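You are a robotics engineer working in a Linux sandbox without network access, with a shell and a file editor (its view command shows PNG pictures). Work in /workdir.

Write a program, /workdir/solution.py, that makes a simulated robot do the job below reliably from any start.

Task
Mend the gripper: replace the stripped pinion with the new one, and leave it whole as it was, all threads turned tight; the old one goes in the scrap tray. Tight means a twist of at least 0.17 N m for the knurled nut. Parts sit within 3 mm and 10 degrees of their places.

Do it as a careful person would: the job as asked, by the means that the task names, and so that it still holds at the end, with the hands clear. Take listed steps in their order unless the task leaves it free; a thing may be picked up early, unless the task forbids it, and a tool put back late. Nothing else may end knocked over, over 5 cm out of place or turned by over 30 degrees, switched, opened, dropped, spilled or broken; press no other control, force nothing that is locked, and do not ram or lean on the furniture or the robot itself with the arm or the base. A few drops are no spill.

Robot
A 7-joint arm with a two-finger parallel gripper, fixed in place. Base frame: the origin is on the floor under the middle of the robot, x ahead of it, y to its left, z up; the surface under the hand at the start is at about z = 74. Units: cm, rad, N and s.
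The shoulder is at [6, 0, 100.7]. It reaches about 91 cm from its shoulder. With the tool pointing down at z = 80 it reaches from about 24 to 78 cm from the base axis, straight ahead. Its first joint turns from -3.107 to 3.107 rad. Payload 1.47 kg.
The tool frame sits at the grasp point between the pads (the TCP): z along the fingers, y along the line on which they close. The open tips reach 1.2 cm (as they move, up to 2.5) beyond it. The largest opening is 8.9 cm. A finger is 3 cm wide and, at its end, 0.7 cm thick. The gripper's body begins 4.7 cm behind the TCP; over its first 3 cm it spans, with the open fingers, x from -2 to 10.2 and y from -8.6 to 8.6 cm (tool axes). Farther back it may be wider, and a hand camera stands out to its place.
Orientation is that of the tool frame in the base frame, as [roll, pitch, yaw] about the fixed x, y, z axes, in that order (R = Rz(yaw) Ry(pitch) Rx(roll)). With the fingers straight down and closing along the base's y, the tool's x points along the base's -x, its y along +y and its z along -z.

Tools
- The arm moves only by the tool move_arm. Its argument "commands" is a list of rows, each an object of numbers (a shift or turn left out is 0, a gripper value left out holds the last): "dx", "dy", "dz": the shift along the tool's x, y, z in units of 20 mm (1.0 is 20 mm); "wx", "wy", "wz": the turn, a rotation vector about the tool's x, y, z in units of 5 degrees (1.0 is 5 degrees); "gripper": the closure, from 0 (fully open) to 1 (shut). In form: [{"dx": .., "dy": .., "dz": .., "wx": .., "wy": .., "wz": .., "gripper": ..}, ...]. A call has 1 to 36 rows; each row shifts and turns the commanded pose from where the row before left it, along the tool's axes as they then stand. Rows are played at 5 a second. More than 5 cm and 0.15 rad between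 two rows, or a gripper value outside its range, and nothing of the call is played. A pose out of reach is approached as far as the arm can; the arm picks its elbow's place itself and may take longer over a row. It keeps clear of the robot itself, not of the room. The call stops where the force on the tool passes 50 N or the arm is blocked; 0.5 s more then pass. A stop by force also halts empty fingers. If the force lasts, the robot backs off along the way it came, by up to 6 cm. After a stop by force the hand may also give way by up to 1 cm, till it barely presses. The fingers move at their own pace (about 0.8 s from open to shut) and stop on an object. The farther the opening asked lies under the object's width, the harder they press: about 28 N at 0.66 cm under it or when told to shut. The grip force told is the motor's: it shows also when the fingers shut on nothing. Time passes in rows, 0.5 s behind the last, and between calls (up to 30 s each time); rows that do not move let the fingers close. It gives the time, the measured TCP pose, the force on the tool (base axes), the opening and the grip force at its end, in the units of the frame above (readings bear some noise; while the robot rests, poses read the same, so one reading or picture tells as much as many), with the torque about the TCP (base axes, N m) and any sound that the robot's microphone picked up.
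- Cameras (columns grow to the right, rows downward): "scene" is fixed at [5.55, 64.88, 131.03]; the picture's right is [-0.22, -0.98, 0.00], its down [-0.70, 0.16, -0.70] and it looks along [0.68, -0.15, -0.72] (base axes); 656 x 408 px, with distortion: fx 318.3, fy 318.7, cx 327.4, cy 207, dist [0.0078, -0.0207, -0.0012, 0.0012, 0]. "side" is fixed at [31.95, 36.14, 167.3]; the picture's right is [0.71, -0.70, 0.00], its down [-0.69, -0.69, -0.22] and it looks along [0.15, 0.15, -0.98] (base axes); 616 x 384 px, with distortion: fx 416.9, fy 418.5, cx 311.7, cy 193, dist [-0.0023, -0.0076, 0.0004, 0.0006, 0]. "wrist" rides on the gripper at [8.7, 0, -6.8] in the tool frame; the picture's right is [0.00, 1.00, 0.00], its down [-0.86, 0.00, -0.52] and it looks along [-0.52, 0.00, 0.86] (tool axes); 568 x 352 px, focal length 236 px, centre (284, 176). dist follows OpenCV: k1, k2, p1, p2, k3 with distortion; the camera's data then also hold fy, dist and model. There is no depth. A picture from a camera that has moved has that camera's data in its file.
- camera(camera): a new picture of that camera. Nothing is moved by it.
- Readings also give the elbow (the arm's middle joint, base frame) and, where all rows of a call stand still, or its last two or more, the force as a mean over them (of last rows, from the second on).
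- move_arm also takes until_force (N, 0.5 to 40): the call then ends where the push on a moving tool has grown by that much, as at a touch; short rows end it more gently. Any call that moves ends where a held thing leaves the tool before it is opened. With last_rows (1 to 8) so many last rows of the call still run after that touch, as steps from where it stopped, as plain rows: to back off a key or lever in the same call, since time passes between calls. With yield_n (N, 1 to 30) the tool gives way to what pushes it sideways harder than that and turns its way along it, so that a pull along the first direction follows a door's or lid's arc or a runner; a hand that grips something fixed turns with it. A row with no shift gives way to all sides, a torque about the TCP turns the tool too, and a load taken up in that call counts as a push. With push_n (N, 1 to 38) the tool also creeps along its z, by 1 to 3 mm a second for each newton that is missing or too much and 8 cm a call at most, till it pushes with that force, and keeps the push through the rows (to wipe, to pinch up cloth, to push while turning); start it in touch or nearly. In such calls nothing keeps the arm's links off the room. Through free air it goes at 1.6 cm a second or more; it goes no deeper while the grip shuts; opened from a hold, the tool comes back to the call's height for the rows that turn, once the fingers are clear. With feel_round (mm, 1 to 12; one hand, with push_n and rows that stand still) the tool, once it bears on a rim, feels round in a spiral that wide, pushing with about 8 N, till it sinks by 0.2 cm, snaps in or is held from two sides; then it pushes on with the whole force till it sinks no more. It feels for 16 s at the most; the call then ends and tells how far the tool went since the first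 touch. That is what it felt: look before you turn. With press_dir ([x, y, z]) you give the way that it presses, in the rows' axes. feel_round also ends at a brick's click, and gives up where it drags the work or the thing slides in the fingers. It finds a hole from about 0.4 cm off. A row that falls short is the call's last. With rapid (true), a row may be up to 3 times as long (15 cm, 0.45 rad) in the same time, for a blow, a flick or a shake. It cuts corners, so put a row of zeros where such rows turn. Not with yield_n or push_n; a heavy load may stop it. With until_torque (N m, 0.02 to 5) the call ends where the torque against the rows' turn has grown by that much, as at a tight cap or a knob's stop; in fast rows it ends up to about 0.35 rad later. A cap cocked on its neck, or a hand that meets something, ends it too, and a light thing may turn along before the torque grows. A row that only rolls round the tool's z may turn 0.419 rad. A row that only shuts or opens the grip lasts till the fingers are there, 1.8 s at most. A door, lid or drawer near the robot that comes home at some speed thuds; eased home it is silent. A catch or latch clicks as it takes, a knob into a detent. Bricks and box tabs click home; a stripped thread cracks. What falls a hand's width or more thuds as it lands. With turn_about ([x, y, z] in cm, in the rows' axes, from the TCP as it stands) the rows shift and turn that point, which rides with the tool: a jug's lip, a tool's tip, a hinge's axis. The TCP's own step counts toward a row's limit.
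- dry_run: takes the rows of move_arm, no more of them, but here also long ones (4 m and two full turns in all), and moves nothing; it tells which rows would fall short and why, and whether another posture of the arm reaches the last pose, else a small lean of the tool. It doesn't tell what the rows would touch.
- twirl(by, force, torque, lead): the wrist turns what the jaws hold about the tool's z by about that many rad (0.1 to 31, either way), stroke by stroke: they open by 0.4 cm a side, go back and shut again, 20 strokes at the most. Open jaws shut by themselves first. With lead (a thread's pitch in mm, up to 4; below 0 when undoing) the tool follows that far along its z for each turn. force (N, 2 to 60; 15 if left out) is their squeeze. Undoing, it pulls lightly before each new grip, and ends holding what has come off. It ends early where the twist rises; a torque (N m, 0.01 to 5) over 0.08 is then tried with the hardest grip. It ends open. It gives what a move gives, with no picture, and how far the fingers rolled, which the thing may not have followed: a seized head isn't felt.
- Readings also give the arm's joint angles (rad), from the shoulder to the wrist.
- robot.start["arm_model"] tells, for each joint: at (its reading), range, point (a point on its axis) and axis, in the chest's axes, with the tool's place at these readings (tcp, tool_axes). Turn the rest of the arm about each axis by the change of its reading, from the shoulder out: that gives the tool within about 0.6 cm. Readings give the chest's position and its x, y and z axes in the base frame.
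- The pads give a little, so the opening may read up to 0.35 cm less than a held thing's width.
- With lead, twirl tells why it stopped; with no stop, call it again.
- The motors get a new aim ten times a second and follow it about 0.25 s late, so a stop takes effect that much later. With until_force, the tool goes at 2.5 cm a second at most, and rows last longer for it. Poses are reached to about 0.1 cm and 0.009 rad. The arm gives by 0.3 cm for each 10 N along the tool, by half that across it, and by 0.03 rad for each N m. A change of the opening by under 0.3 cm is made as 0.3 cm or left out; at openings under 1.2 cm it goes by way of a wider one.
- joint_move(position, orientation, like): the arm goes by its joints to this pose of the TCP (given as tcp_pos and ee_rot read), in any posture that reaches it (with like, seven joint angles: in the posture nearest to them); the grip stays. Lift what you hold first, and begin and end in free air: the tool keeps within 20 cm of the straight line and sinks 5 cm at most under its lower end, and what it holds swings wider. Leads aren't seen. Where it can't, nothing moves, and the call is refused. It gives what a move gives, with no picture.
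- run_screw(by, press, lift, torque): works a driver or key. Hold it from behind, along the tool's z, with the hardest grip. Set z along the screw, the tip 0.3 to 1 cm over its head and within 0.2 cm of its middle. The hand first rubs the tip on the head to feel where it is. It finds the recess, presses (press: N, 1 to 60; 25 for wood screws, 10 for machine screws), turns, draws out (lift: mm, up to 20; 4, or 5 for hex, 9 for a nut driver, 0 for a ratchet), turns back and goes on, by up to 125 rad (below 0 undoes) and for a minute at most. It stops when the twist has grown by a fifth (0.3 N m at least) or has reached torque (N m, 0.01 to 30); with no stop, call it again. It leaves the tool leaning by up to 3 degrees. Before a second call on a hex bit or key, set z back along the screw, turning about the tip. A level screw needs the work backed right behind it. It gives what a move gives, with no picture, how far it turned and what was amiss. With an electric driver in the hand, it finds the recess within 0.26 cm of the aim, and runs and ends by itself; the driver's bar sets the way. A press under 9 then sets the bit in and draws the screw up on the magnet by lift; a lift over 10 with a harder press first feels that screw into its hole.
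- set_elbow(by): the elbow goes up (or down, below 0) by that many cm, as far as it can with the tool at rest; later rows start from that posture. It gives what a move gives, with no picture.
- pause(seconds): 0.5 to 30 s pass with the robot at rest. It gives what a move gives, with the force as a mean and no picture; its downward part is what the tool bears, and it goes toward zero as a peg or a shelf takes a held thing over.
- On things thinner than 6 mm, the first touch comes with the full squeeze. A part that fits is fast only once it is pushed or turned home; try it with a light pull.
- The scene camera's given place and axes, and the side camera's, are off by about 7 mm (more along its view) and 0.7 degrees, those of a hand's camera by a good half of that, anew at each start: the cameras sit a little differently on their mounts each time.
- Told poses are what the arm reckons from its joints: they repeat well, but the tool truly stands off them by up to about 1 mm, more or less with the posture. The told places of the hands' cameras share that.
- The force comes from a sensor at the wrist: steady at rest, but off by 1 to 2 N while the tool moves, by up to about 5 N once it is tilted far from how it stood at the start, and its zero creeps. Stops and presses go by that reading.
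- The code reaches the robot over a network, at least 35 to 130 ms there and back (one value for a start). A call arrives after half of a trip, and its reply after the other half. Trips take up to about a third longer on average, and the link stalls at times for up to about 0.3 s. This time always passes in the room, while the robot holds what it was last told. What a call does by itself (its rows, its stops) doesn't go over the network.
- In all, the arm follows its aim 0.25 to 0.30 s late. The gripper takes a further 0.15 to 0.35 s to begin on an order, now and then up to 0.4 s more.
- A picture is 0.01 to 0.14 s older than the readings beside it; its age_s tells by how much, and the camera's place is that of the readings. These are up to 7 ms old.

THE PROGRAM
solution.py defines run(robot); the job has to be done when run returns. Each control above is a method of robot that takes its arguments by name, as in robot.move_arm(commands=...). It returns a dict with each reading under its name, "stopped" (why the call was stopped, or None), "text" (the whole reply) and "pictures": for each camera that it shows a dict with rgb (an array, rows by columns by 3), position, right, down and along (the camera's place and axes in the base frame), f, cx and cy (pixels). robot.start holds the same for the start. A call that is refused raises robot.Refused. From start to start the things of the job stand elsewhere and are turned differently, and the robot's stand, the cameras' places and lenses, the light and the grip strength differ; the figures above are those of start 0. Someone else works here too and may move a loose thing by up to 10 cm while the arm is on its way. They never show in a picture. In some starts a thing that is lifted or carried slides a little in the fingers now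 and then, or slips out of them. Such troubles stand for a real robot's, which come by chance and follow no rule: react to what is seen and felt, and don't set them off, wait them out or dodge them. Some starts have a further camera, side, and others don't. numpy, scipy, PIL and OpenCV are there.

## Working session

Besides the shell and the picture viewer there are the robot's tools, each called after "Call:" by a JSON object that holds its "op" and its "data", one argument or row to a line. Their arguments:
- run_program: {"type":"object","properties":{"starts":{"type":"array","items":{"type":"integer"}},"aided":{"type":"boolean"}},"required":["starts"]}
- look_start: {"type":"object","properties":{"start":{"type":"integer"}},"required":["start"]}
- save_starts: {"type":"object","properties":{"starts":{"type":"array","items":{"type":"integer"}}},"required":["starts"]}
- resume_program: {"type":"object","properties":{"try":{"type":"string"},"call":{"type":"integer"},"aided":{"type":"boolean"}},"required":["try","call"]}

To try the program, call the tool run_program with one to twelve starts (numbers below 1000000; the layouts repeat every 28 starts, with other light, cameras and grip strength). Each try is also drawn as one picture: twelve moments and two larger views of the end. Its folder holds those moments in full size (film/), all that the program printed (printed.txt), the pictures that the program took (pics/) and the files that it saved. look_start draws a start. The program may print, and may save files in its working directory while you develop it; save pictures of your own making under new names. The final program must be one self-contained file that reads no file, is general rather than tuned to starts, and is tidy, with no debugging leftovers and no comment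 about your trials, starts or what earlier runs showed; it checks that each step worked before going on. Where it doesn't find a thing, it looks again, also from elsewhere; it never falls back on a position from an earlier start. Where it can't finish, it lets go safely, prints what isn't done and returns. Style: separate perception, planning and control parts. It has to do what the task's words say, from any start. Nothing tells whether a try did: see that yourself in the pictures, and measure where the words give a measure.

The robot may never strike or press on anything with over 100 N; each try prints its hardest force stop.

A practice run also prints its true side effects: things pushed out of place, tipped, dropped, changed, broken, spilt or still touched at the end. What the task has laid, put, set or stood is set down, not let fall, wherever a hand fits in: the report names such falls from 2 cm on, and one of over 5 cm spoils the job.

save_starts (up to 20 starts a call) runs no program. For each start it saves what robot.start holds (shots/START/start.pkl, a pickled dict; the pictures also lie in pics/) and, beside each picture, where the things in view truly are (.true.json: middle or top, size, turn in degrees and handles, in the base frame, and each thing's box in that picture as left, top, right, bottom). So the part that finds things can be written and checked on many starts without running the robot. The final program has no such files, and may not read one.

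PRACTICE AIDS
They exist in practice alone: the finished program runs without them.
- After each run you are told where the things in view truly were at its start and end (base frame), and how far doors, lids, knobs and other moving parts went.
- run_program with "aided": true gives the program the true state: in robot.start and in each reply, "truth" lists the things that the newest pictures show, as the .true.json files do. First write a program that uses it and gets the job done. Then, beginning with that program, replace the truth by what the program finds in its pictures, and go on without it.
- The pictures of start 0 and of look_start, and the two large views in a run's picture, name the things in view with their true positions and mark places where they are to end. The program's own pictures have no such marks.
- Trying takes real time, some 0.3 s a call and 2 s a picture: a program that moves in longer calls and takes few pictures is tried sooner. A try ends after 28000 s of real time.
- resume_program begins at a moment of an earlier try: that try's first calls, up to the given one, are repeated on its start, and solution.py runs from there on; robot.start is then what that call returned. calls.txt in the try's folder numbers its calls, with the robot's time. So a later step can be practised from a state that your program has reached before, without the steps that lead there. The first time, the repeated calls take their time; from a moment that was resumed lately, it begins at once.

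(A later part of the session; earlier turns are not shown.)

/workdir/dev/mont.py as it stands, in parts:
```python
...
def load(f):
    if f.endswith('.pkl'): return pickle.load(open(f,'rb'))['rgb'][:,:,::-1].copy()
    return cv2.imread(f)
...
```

```bash
cd /workdir && cat dev/job_a.py && cat dev/e9.py && cat dev/mont.py
```

```text
def T(r, name): return [t for t in r['truth'] if t['name'] == name and 'centre' in t]
class Job:
    def __init__(s, robot):
        s.robot = robot; s.a = Arm(robot); s.known = {}; s.note(robot.start)
    def note(s, r):
        for n in set(t['name'] for t in r['truth']):
            L = [t for t in r['truth'] if t['name'] == n]
            new = [t for t in L if 'centre' in t] or [dict(t, centre=t['top']) for t in L if 'top' in t]
            if n in s.known and n in ('pinion', 'scrap tray', 'gripper body') and np.linalg.norm(np.subtract(new[0]['centre'], s.known[n][0]['centre'])[:2]) > 0.5 and s.a.reply['grasp_force'] < 5:
                print('MOVED', n, s.known[n][0]['centre'], new[0]['centre'])
            s.known[n] = new
    def look(s, tag):
        r = s.a.look(tag); s.note(r); return r
    def nearest(s, name, p):
        return min(s.known[name], key=lambda t: np.linalg.norm(np.subtract(t['centre'], p)[:2]))
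    def inhand(s, name, tag):
        s.look(tag); a = s.a
        t = s.nearest(name, a.pos); rel = a.axes.T @ (np.array(t['centre']) - a.pos)
        print('   INHAND', tag, rel.round(2), 'yaw', round(wrap(t['yaw'] - np.degrees(a.heading), 360), 1), 'tilt', t['tilt'], 'w', a.width, t['centre'])
        if a.width < 1.0: 
            s.look('lost'); print('LOST', name, tag, s.known[name]); raise RuntimeError('lost')
        return t
    def spot(s, radius, taken):
        best = None
        for u in np.arange(-22, 22, 1.0):
            for v in np.arange(-22, 12, 1.0):
                p = s.c + u * s.ex + v * s.ey
                r = np.linalg.norm((p - s.a.shoulder)[:2])
                if not 40 < r < 67: continue
                if np.hypot(max(abs(u) - 8, 0), max(abs(v + 2.1) - 7.1, 0)) < radius + 2: continue
                if any(np.linalg.norm((p - q)[:2]) < rr + radius + 1.5 for q, rr in taken): continue
                ok = True
                for ang in np.arange(0, 6.28, 0.4):
                    for rr in (radius * .5, radius + 0.5):
                        ok = ok and s.green(at(p + rr * along(ang), 74))
                if ok and (best is None or np.hypot(u, v) < best[0]): best = (np.hypot(u, v), p)
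        print('spot', best)
        taken.append((best[1], radius)); return best[1]
    def green(s, p):
        for pic in s.a.shots[:6]:
            d = p - pic['position']; z = d @ pic['along']
            u, v = int(pic['cx'] + pic['f'] * (d @ pic['right']) / z), int(pic['cy'] + pic['f'] * (d @ pic['down']) / z)
            if z > 0 and 0 <= u < 568 and 0 <= v < 352:
                r, g, b = pic['rgb'][v, u].astype(float)
                if g > 1.08 * r and g > 1.02 * b and g > 50 and b > 0.6 * g: return True
        return False
    def setdown(s, name, p, z, heading, opening):
        a = s.a
        a.go(at(p, 85), heading); s.inhand(name, name + ' carried')
        a.go(at(p, z + 1)); a.go(at(p, z - 0.6), step=0.2, until_force=3, still=0)
        s.inhand(name, name + ' down')
        a.grip(opening); a.go(at(p, 83)); s.look(name + ' parked')
    def pick(s, name, p, z, heading, opening):
        a = s.a
        for i in range(3):
            a.go(at(p, 85), heading, opening=opening); s.look(name + ' above')
            t = s.nearest(name, p)
            if np.linalg.norm(np.subtract(t['centre'], p)[:2]) < 1: break
            print('MOVED', name, p, t['centre']); p = np.array(t['centre'])
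        p = np.array(t['centre'])
        tilt = a.tilt_for(at(p, z + 2))
        a.go(at(p, 81), tilt=tilt); s.look(name + ' near')
        p = p - 1.8 * tool_axes(a.heading, tilt)[:, 2] * [1, 1, 0]
        a.go(at(p, z), step=0.5, until_force=6, tilt=tilt); a.grip(0); s.inhand(name, name + ' gripped')
        a.go(at(p, z + 2), step=1, tilt=tilt); s.inhand(name, name + ' lifted')
        a.go(at(p, 85))
        return tilt
    def insert(s, name, p, z0, z1, period, tilt):
        a = s.a
        a.go(at(p, 85), s.back, tilt=tilt); t = s.inhand(name, name + ' over')
        d = np.radians(wrap(s.yaw - t['yaw'], period)) if period else 0
        off = (np.array(t['centre']) - a.pos) * [1, 1, 0]
        a.go(at(p - off, z0), a.heading + d, tilt=tilt, step=1); a.settle(p - off); t = s.inhand(name, name + ' aligned')
        a.go(at(p - off, z1 - 0.5), step=0.2, until_force=4, still=0, tilt=tilt); t = s.inhand(name, name + ' pushed')
        if a.pos[2] > z1 + 0.3:
            print('STUCK', name, a.pos[2] - z1)
            r = a.read(s.robot.move_arm(commands=[{'dx': 0.0}] * 10, push_n=6, feel_round=3)); print(r['text']); a.adopt()
            s.inhand(name, name + ' felt')
            if a.pos[2] > z1 + 0.3: raise RuntimeError('stuck')
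    def twirl(s, **kw):
        a = s.a
        for i in range(6):
            r = a.read(s.robot.twirl(**kw)); a.adopt()
            print('twirl', r['tcp_pos'], r['ee_rot'], r['joint angles'], r['gripper_width'], r['fingers rolled'], r['strokes'], r['stopped'], r['clock'])
            if r['stopped']: return
        raise RuntimeError('twirl')
    def run(s):
        a = s.a
        cov = s.known['gripper cover'][0]; s.c = c = np.array(cov['centre']); s.yaw = cov['yaw']; y = np.radians(s.yaw)
        s.ex, s.ey = along(y), along(y + np.pi / 2); s.back = y + np.pi / 2; az = a.azimuth(c)
        a.go(at(c - 8 * along(az), 99), az - 1.8); s.look('survey')
        a.go(at(c - 8 * along(az), 99), az + 1.8); s.look('survey')
        for h, z in ((2.0, 92), (0, 92), (-2.0, 92), (-2.0, 85), (-0.7, 85), (0.7, 85), (2.0, 85)):
            a.go(at(c, z), az + h, still=2); s.look('calib')
        a.go(at(c, 84), s.back, opening=0); a.grip(0)
        a.go(at(c, 82), step=0.2, until_force=3, still=0); print('TOUCH', a.pos)
        a.go(at(c, 85), opening=4.0)
        taken = [(np.array(s.known['pinion'][0]['centre']), 3), (np.array(s.known['scrap tray'][0]['centre']), 7.5)]
        cspot = s.spot(7.4, taken); nspots = []
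        for side in (1, -1):
            n = c + side * 5.6 * s.ex
            a.go(at(n, 85), s.back, opening=4.0); s.look('nut on')
            a.go(at(n, 83.2)); a.settle(n); a.go(at(n, 81.45), step=0.5, until_force=6)
            s.twirl(by=-31, force=20, lead=-1.0)
            s.inhand('knurled nut', 'nut off')
            a.go(at(n, 85), step=1); s.inhand('knurled nut', 'nut lifted')
            nspots.append(s.spot(2.5, taken))
            s.setdown('knurled nut', nspots[-1], 76.75, a.azimuth(nspots[-1]) + 1.5, 4.0)
            a.go(at(nspots[-1], 85))
        a.go(at(c, 85), s.back, opening=4.4); s.look('cover on'); a.go(at(c, 83.2)); a.settle(c)
        a.go(at(c, 81.4), step=0.5, until_force=6); a.grip(0); s.inhand('gripper cover', 'cover gripped on')
        a.go(at(c, 85), step=0.5); s.inhand('gripper cover', 'cover off')
        s.setdown('gripper cover', cspot, 77.1, s.back, 4.4); a.go(at(cspot, 85))
        a.go(at(c, 85), s.back, opening=3.2); s.look('old on'); a.go(at(c, 83.2)); a.settle(c)
        a.go(at(c, 81.0), step=0.5, until_force=6); a.grip(0); s.inhand('stripped pinion', 'old gripped')
        a.go(at(c, 85), step=0.5); s.inhand('stripped pinion', 'old off')
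        p = np.array(s.known['scrap tray'][0]['centre'])
        a.go(at(p, 85), a.azimuth(p) + 2.3); s.look('tray above')
        p = np.array(s.known['scrap tray'][0]['centre'])
        s.setdown('stripped pinion', p, 78.2, a.azimuth(p) + 2.3, 3.2); a.go(at(p, 85))
        p = np.array(s.known['pinion'][0]['centre'])
        tilt = s.pick('pinion', p, 77.8, a.azimuth(p) + 2.5, 3.4)
        if np.linalg.norm(tilt) > 0.01:
            q = s.spot(2.5, taken); dh = a.azimuth(q) - a.azimuth(p)
            t2 = spin(dh * UP) @ tilt
            a.go(at(q, 85), a.heading + dh, tilt=t2); a.go(at(q, 77), tilt=t2, step=0.3, until_force=3, still=0); a.grip(3.4); a.go(at(q, 85))
            s.pick('pinion', q, 77.8, a.azimuth(q) + 1.5, 3.4)
        s.insert('pinion', c, 83.3, 81.0, 30, (0, 0, 0)); a.grip(3.2); a.go(at(c, 85)); s.look('new on')
        s.pick('gripper cover', cspot, 77.1, s.back, 4.4)
        s.insert('gripper cover', c, 83.9, 81.4, 180, (0, 0, 0)); a.grip(4.4); a.go(at(c, 85)); s.look('cover back')
        for side, p in zip((1, -1), nspots):
            n = c + side * 5.6 * s.ex
            s.pick('knurled nut', p, 76.75, a.azimuth(p) + 1.5, 4.0)
            s.insert('knurled nut', n, 83.3, 82.05, 0, (0, 0, 0))
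            s.twirl(by=31, force=20, lead=1.0, torque=0.25)
            a.go(at(n, 85)); s.look('nut back')
        a.go(at(c, 90), s.back, opening=8.9); s.look('final')
def run(robot):
    j = Job(robot)
    try: j.run()
    except RuntimeError as e:
        print('FAILED', e)
        j.a.go(at(j.a.pos, 92), opening=8.9); j.look('fail')
    finally: pickle.dump(j.a.shots, open('shots.pkl', 'wb'))
def run(robot):
    a = Arm(robot)
    n = np.array([39.6, 53.1, 81.45]); az = a.azimuth(n)
    def show(r): print('    ', [(t['name'], t['centre'], t['yaw'], t['tilt'], t['foot_top_z']) for t in r['truth'] if t['name'] in ('knurled nut', 'gripper body')])
    def mv(rows, **kw):
        r = a.read(robot.move_arm(commands=rows, **kw))
        print(len(rows), r['tcp_pos'], r['ee_rot'], r['joint angles'][2], r['joint angles'][6], 'F', r['contact_force'], r['torque'], r['gripper_width'], r['grasp_force'], r['clock'], r['stopped'], r['text'].split('\n')[-1][:100]); return r
    a.go(n, az - 2.0, opening=3.4)
    w = np.degrees(0.4) / 5
    mv([{'gripper': 1.0}]); r = mv([{'wz': -w / 4}] * 4); show(r)
    r = mv([{'wz': -w}] * 9); show(r)
    mv([{'gripper': 0.62}]); mv([{'wz': w}] * 10)
    for i in range(3):
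        r = mv([{'gripper': 1.0}] + [{'wz': -w}] * 10 + [{'gripper': 0.62}] + [{'wz': w}] * 10); show(r)
    for i in range(2):
        r = mv([{'gripper': 1.0}] + [{'wz': w}] * 0 + [{'wz': -w}] * 10); show(r)
        r = mv([{'gripper': 0.62}] + [{'wz': w}] * 10)
    r = mv([{'gripper': 1.0}] + [{'wz': -w}] * 10); show(r)
    r = mv([{'dz': -0.1}] * 4, until_force=6); show(r)
    for i in range(6):
        r = mv([{'gripper': 1.0}] + [{'wz': w}] * 10, until_torque=0.08); show(r)
        if r['stopped']: break
        r = mv([{'gripper': 0.62}] + [{'wz': -w}] * 10)
import sys, pickle, cv2, numpy as np, glob, os
def load(f):
    if f.endswith('.pkl'): return pickle.load(open(f,'rb'))['rgb'][:,:,::-1].copy()
    return cv2.imread(f)
def mont(files, out, cols=2, scale=1.7, crop=None):
    ims=[]
    for f in files:
        im=load(f)
        if crop: im=im[crop[1]:crop[3],crop[0]:crop[2]]
        im=cv2.resize(im,None,fx=scale,fy=scale,interpolation=cv2.INTER_CUBIC)
        if ims and im.shape!=ims[0].shape: im=cv2.resize(im,ims[0].shape[1::-1])
        cv2.putText(im,os.path.basename(f)[:-4],(5,20),0,0.6,(0,255,255),2); ims.append(im)
    while len(ims)%cols: ims.append(np.zeros_like(ims[0]))
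    cv2.imwrite(out,np.vstack([np.hstack(ims[i:i+cols]) for i in range(0,len(ims),cols)]))
if __name__=='__main__':
    crop=None if sys.argv[4]=='-' else tuple(map(int,sys.argv[4].split(',')))
    mont(sys.argv[5:],sys.argv[1],int(sys.argv[2]),float(sys.argv[3]),crop)
```

```bash
cd /workdir && python3 -c "
import pickle
s=pickle.load(open('runs/011_start2/shots.pkl','rb'))
for i,p in enumerate(s): print(i,p['tag'],p['tcp'].round(1),round(p['width'],2))
print(s[0].keys()); print(s[3]['truth'])
st=pickle.load(open('shots/2/start.pkl','rb'))
print(st.keys()); print({k:{a:b for a,b in v.items() if a!='rgb'} for k,v in st['pictures'].items()})
"
cat > dev/sheet.py <<'E'
import sys,pickle,cv2,numpy as np
def sheet(shots, idx, out, cols=3, scale=1.0, crop=None, ims=None):
    L=[]
    for k,i in enumerate(idx):
        im=(shots[i]['rgb'] if ims is None else ims[k])[:,:,::-1].copy()
        if crop: im=im[crop[1]:crop[3],crop[0]:crop[2]]
        im=cv2.resize(im,None,fx=scale,fy=scale,interpolation=cv2.INTER_CUBIC)
        cv2.putText(im,f"{i} {shots[i].get('tag','')}",(5,18),0,0.55,(0,255,255),2); L.append(im)
    while len(L)%cols: L.append(np.zeros_like(L[0]))
    cv2.imwrite(out,np.vstack([np.hstack(L[i:i+cols]) for i in range(0,len(L),cols)]))
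if __name__=='__main__':
    s=pickle.load(open(sys.argv[1],'rb'))
    crop=None if sys.argv[4]=='-' else tuple(map(int,sys.argv[4].split(',')))
    idx=[]
    for a in sys.argv[5:]:
        if '-' in a: x,y=a.split('-'); idx+=range(int(x),int(y)+1)
        else: idx.append(int(a))
    sheet(s,idx,'v/m.png',int(sys.argv[2]),float(sys.argv[3]),crop)
E
python3 dev/sheet.py runs/011_start2/shots.pkl 3 1.0 - 0-11
```

```text
0 survey [34.4 52.  98.9] 8.89
1 survey [34.4 52.1 99. ] 8.89
2 calib [38.3 59.1 92. ] 8.89
3 calib [38.3 59.1 92. ] 8.89
4 calib [38.2 59.1 91.9] 8.89
5 calib [38.2 59.1 85. ] 8.89
6 calib [38.2 59.1 85. ] 8.89
7 calib [38.2 59.1 85. ] 8.89
8 calib [38.2 59.1 84.9] 8.89
9 nut on [43.4 56.8 85. ] 3.99
10 nut off [43.4 56.7 82.5] 2.42
11 nut lifted [43.3 56.9 85. ] 2.42
12 knurled nut carried [48.9 51.1 85. ] 2.42
13 knurled nut down [48.9 51.1 76.8] 2.42
14 knurled nut parked [48.8 51.1 82.9] 3.95
15 nut on [33.1 61.4 85. ] 3.95
16 nut off [33.1 61.3 82.5] 2.42
17 nut lifted [33.1 61.4 85. ] 2.42
18 knurled nut carried [32.6 46.3 85.1] 2.42
19 knurled nut down [32.5 46.3 76.8] 2.42
20 knurled nut parked [32.5 46.3 83. ] 3.95
21 cover on [38.2 59.1 85. ] 4.38
22 cover gripped on [38.2 59.1 81.4] 2.8
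23 cover off [38.1 59.1 85. ] 2.8
24 gripper cover carried [20.1 62.7 85. ] 2.8
25 gripper cover down [20.1 62.8 77.1] 2.8
26 gripper cover parked [20.2 62.7 83. ] 4.44
27 old on [38.2 59.1 85. ] 3.25
28 old gripped [38.2 59.  81. ] 1.61
29 old off [38.1 59.1 85. ] 1.61
30 tray above [48.3 34.  85. ] 1.61
31 stripped pinion carried [48.3 34.  85. ] 1.61
32 stripped pinion down [48.4 34.  78.1] 1.61
33 stripped pinion parked [48.3 34.  83. ] 3.18
34 pinion above [65.  43.3 85. ] 3.46
35 pinion near [65.  43.3 80.9] 3.46
36 pinion gripped [64.9 43.2 77.9] 1.57
37 pinion lifted [64.9 43.2 79.8] 1.57
38 pinion above [26.  49.2 85. ] 3.39
39 pinion near [25.8 49.5 81. ] 3.39
40 pinion gripped [25.9 49.5 77.8] 1.61
41 pinion lifted [25.9 49.4 79.8] 1.61
42 pinion over [38.  59.2 85. ] 1.61
43 pinion aligned [38.3 59.3 83.3] 1.61
44 pinion pushed [38.4 59.3 81. ] 1.61
45 new on [38.1 59.1 85. ] 3.18
46 gripper cover above [20.1 62.7 85. ] 4.41
47 gripper cover near [19.9 62.7 81. ] 4.41
48 gripper cover gripped [19.9 62.7 77.1] 2.8
49 gripper cover lifted [19.9 62.7 79. ] 2.8
50 gripper cover over [38.2 59.1 85. ] 2.8
51 gripper cover aligned [38.2 59.  83.9] 2.8
52 gripper cover pushed [38.2 59.  81.4] 2.8
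53 cover back [38.2 59.  85. ] 4.44
54 knurled nut above [48.9 51.1 85. ] 4.03
55 knurled nut near [48.9 51.1 81. ] 4.03
56 knurled nut gripped [48.9 51.1 76.8] 2.42
57 knurled nut lifted [48.9 51.1 78.8] 2.42
58 knurled nut over [43.3 56.8 85. ] 2.42
59 knurled nut aligned [43.4 56.8 83.4] 2.42
60 knurled nut pushed [43.4 56.8 82.1] 2.42
61 nut back [43.3 56.8 85. ] 3.64
62 knurled nut above [32.5 46.3 85. ] 3.95
63 knurled nut near [32.4 46.3 81. ] 3.95
64 knurled nut gripped [32.5 46.3 76.8] 2.42
65 knurled nut lifted [32.5 46.3 78.8] 2.42
66 knurled nut over [33.  61.4 84.9] 2.42
67 knurled nut aligned [33.2 61.5 83.3] 2.42
68 knurled nut pushed [33.2 61.4 82.8] 2.42
69 knurled nut felt [33.1 61.3 82. ] 2.42
70 nut back [33.  61.4 85.1] 3.64
71 final [38.2 59.  90. ] 8.86
dict_keys(['position', 'right', 'down', 'along', 'f', 'cx', 'cy', 'age_s', 'rgb', 'tcp', 'R', 'truth', 'width', 'tag', 'q'])
[{'name': 'gripper body', 'centre': [37.4, 57.1, 77.0], 'size': [16.0, 14.2, 6.1], 'yaw': -24.0, 'tilt': 0, 'foot_top_z': [74.0, 80.1]}, {'name': 'pinion', 'centre': [65.0, 43.2, 75.5], 'size': [3.4, 3.4, 3.0], 'yaw': -53.0, 'tilt': 0, 'foot_top_z': [74.0, 77.0]}, {'name': 'gripper cover', 'centre': [38.2, 59.1, 79.2], 'size': [13.2, 6.8, 1.8], 'yaw': -24.0, 'tilt': 0, 'foot_top_z': [78.3, 80.1]}, {'name': 'knurled nut', 'centre': [33.1, 61.3, 79.4], 'size': [2.4, 2.4, 1.5], 'yaw': -24.0, 'tilt': 0, 'foot_top_z': [78.7, 80.2]}, {'name': 'knurled nut', 'centre': [43.3, 56.8, 79.4], 'size': [2.4, 2.4, 1.5], 'yaw': -24.0, 'tilt': 0, 'foot_top_z': [78.7, 80.2]}, {'name': 'stripped pinion', 'centre': [38.2, 59.1, 78.7], 'size': [3.4, 3.4, 3.0], 'yaw': -24.0, 'tilt': 0, 'foot_top_z': [77.2, 80.2]}, {'name': 'scrap tray', 'top': [48.3, 34.0, 74.4], 'size': [11.2, 9.2], 'yaw': 164.0},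 {'name': 'yellow plug', 'centre': [21.6, 75.0, 74.6], 'size': [1.3, 1.3, 4.5], 'yaw': -45.0, 'tilt': 90, 'foot_top_z': [74.0, 75.3]}, {'name': 'scrap tray', 'centre': [48.3, 34.0, 75.4], 'size': [12.0, 10.0, 2.8], 'yaw': 164.0, 'tilt': 0, 'foot_top_z': [74.0, 76.8]}, {'name': 'yellow air line', 'centre': [12.2, 69.5, 74.3], 'corners': [[6.3, 66.0, 74.2], [9.2, 63.3, 74.2], [20.1, 73.5, 74.6], [16.3, 77.4, 74.6]], 'top_z': 74.6}, {'name': 'yellow plug', 'centre': [17.8, 78.9, 74.6], 'size': [1.3, 1.3, 4.5], 'yaw': -45.0, 'tilt': 90, 'foot_top_z': [74.0, 75.3]}, {'name': 'gripper leaflet', 'centre': [74.2, 65.7, 87.3], 'size': [42.0, 19.3, 26.5], 'yaw': -42.0, 'tilt': 0, 'foot_top_z': [74.0, 100.5]}, {'name': 'blue plug', 'centre': [13.4, 82.5, 74.6], 'size': [1.3, 1.3, 4.5], 'yaw': -45.0, 'tilt': 90, 'foot_top_z': [74.0, 75.3]}, {'name': 'blue air line', 'centre': [4.1, 76.9, 74.3], 'corners': [[-2.0, 73.9, 74.2], [0.6, 70.6, 74.2], [11.9, 81.0, 74.6], [8.1, 84.8, 74.6]], 'top_z': 74.6}, {'name': 'blue plug', 'centre': [9.6, 86.3, 74.6], 'size': [1.3, 1.3, 4.5], 'yaw': -45.0, 'tilt': 90, 'foot_top_z': [74.0, 75.3]}]
dict_keys(['stopped', 'text', 'clock', 'tcp_pos', 'ee_rot', 'contact_force', 'torque', 'gripper_width', 'grasp_force', 'joint angles', 'elbow', 'chest position', 'chest axes', 'pictures', 'arm_model'])
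{'scene': {'position': array([ 40.08,  64.69, 146.87]), 'right': array([-0.9621, -0.2728,  0.    ]), 'down': array([-0.2503,  0.8827, -0.3977]), 'along': array([ 0.1085, -0.3826, -0.9175]), 'f': 314.3, 'cx': 327.4, 'cy': 207.0, 'fy': 314.7, 'dist': array([ 0.0078, -0.0207, -0.0012,  0.0012,  0.    ]), 'model': 'radial', 'age_s': 0.111}, 'wrist': {'position': array([ 29.8 ,  13.55, 108.74]), 'right': array([-1.4e-03,  1.0e+00,  5.0e-04]), 'down': array([0.8559, 0.0009, 0.5171]), 'along': array([ 0.5171,  0.0012, -0.8559]), 'f': 236.2, 'cx': 284.0, 'cy': 176.0, 'age_s': 0.042}, 'side': {'position': array([ 35.01,  23.19, 172.85]), 'right': array([ 0.9105, -0.4136,  0.    ]), 'down': array([-0.4027, -0.8865, -0.228 ]), 'along': array([ 0.0943,  0.2075, -0.9737]), 'f': 420.9, 'cx': 311.7, 'cy': 193.0, 'fy': 422.6, 'dist': array([-0.0023, -0.0076,  0.0004,  0.0006,  0.    ]), 'model': 'radial', 'age_s': 0.115}}
```

View /workdir/v/m.png

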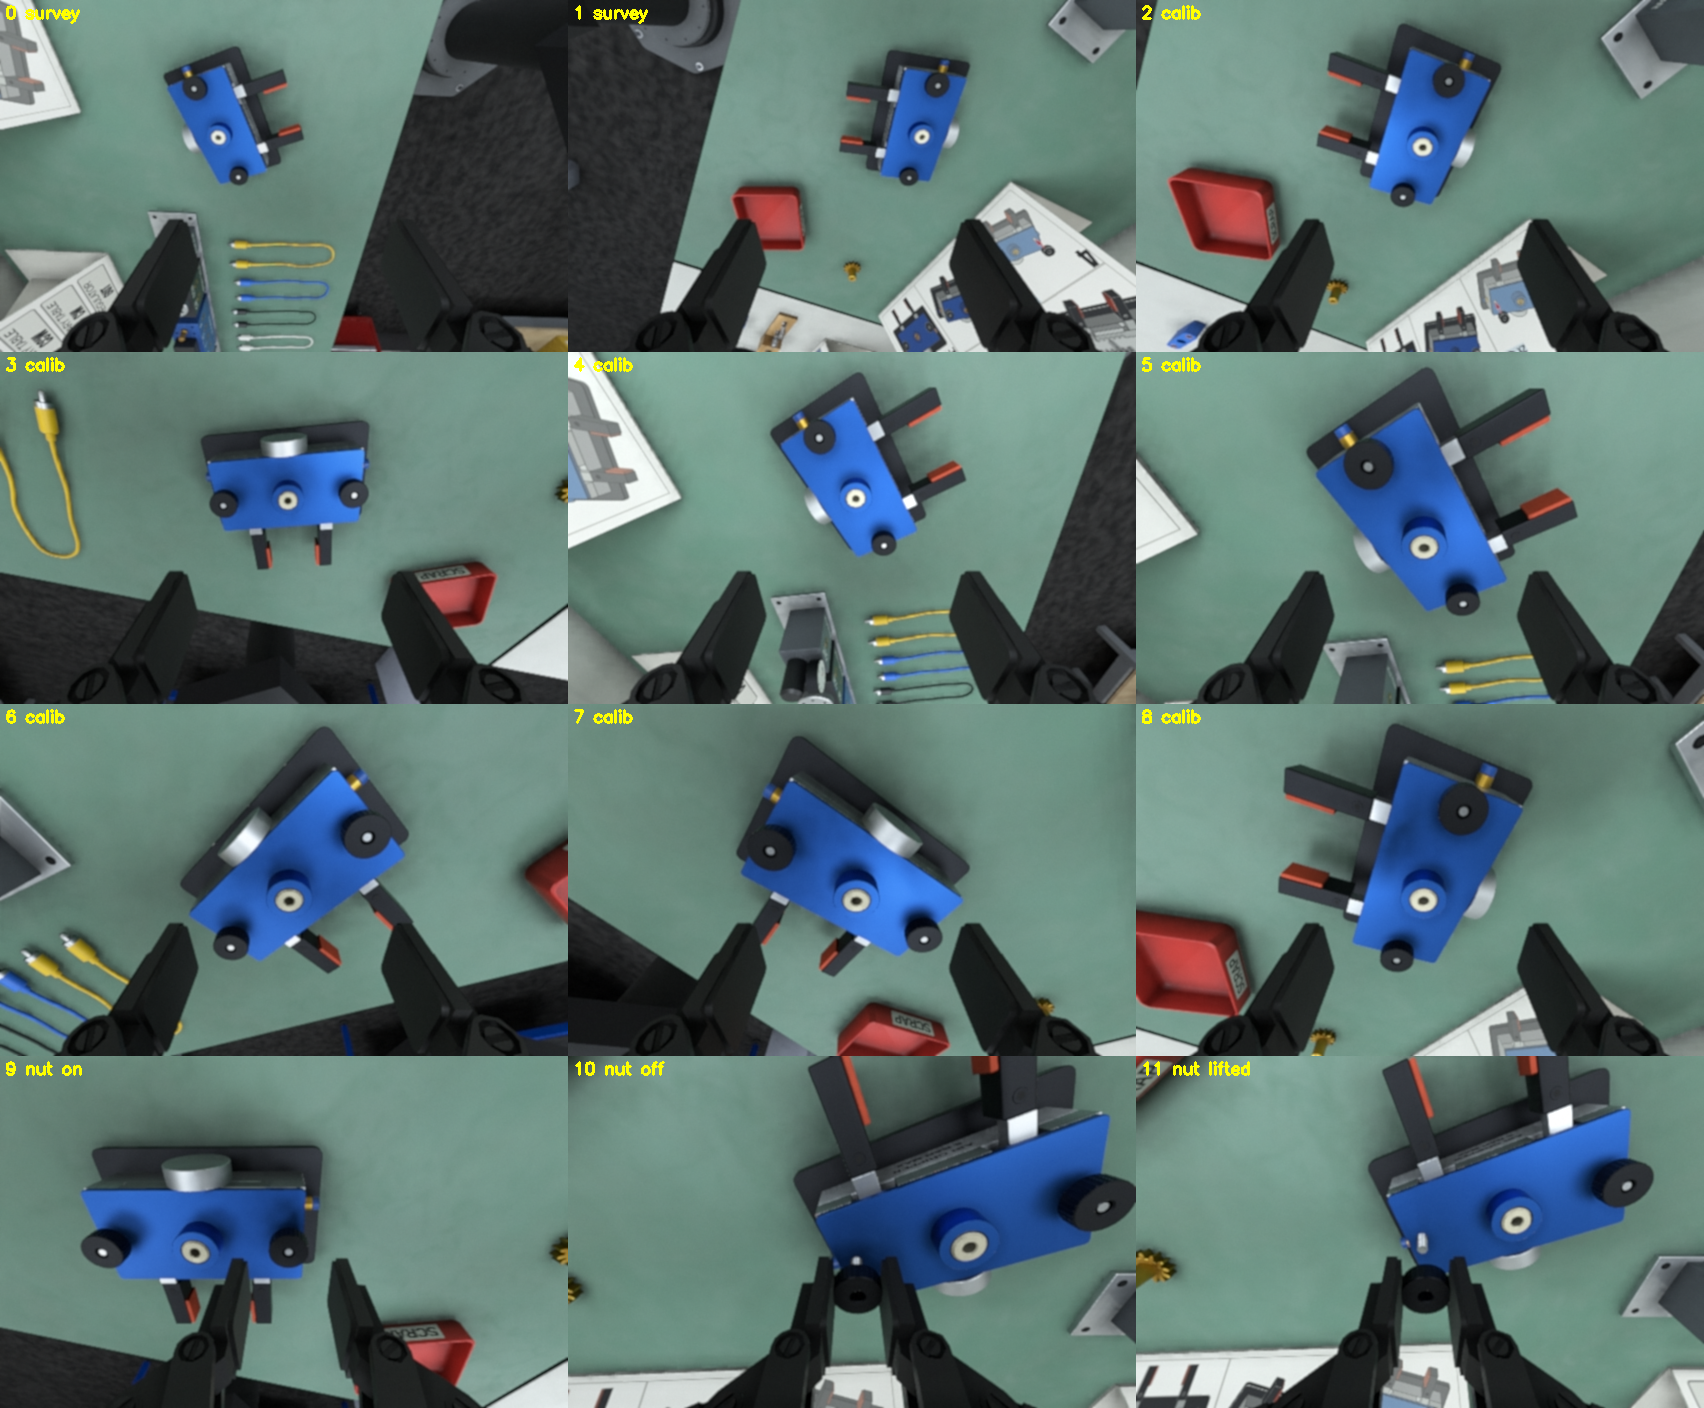

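```bash
cd /workdir && python3 dev/sheet.py runs/011_start2/shots.pkl 4 1.3 124,110,444,352 12-14 21-29 32-39 && cp v/m.png v/m1.png && python3 dev/sheet.py runs/011_start2/shots.pkl 4 1.3 124,110,444,352 40-59
```

```text
(no output)
```

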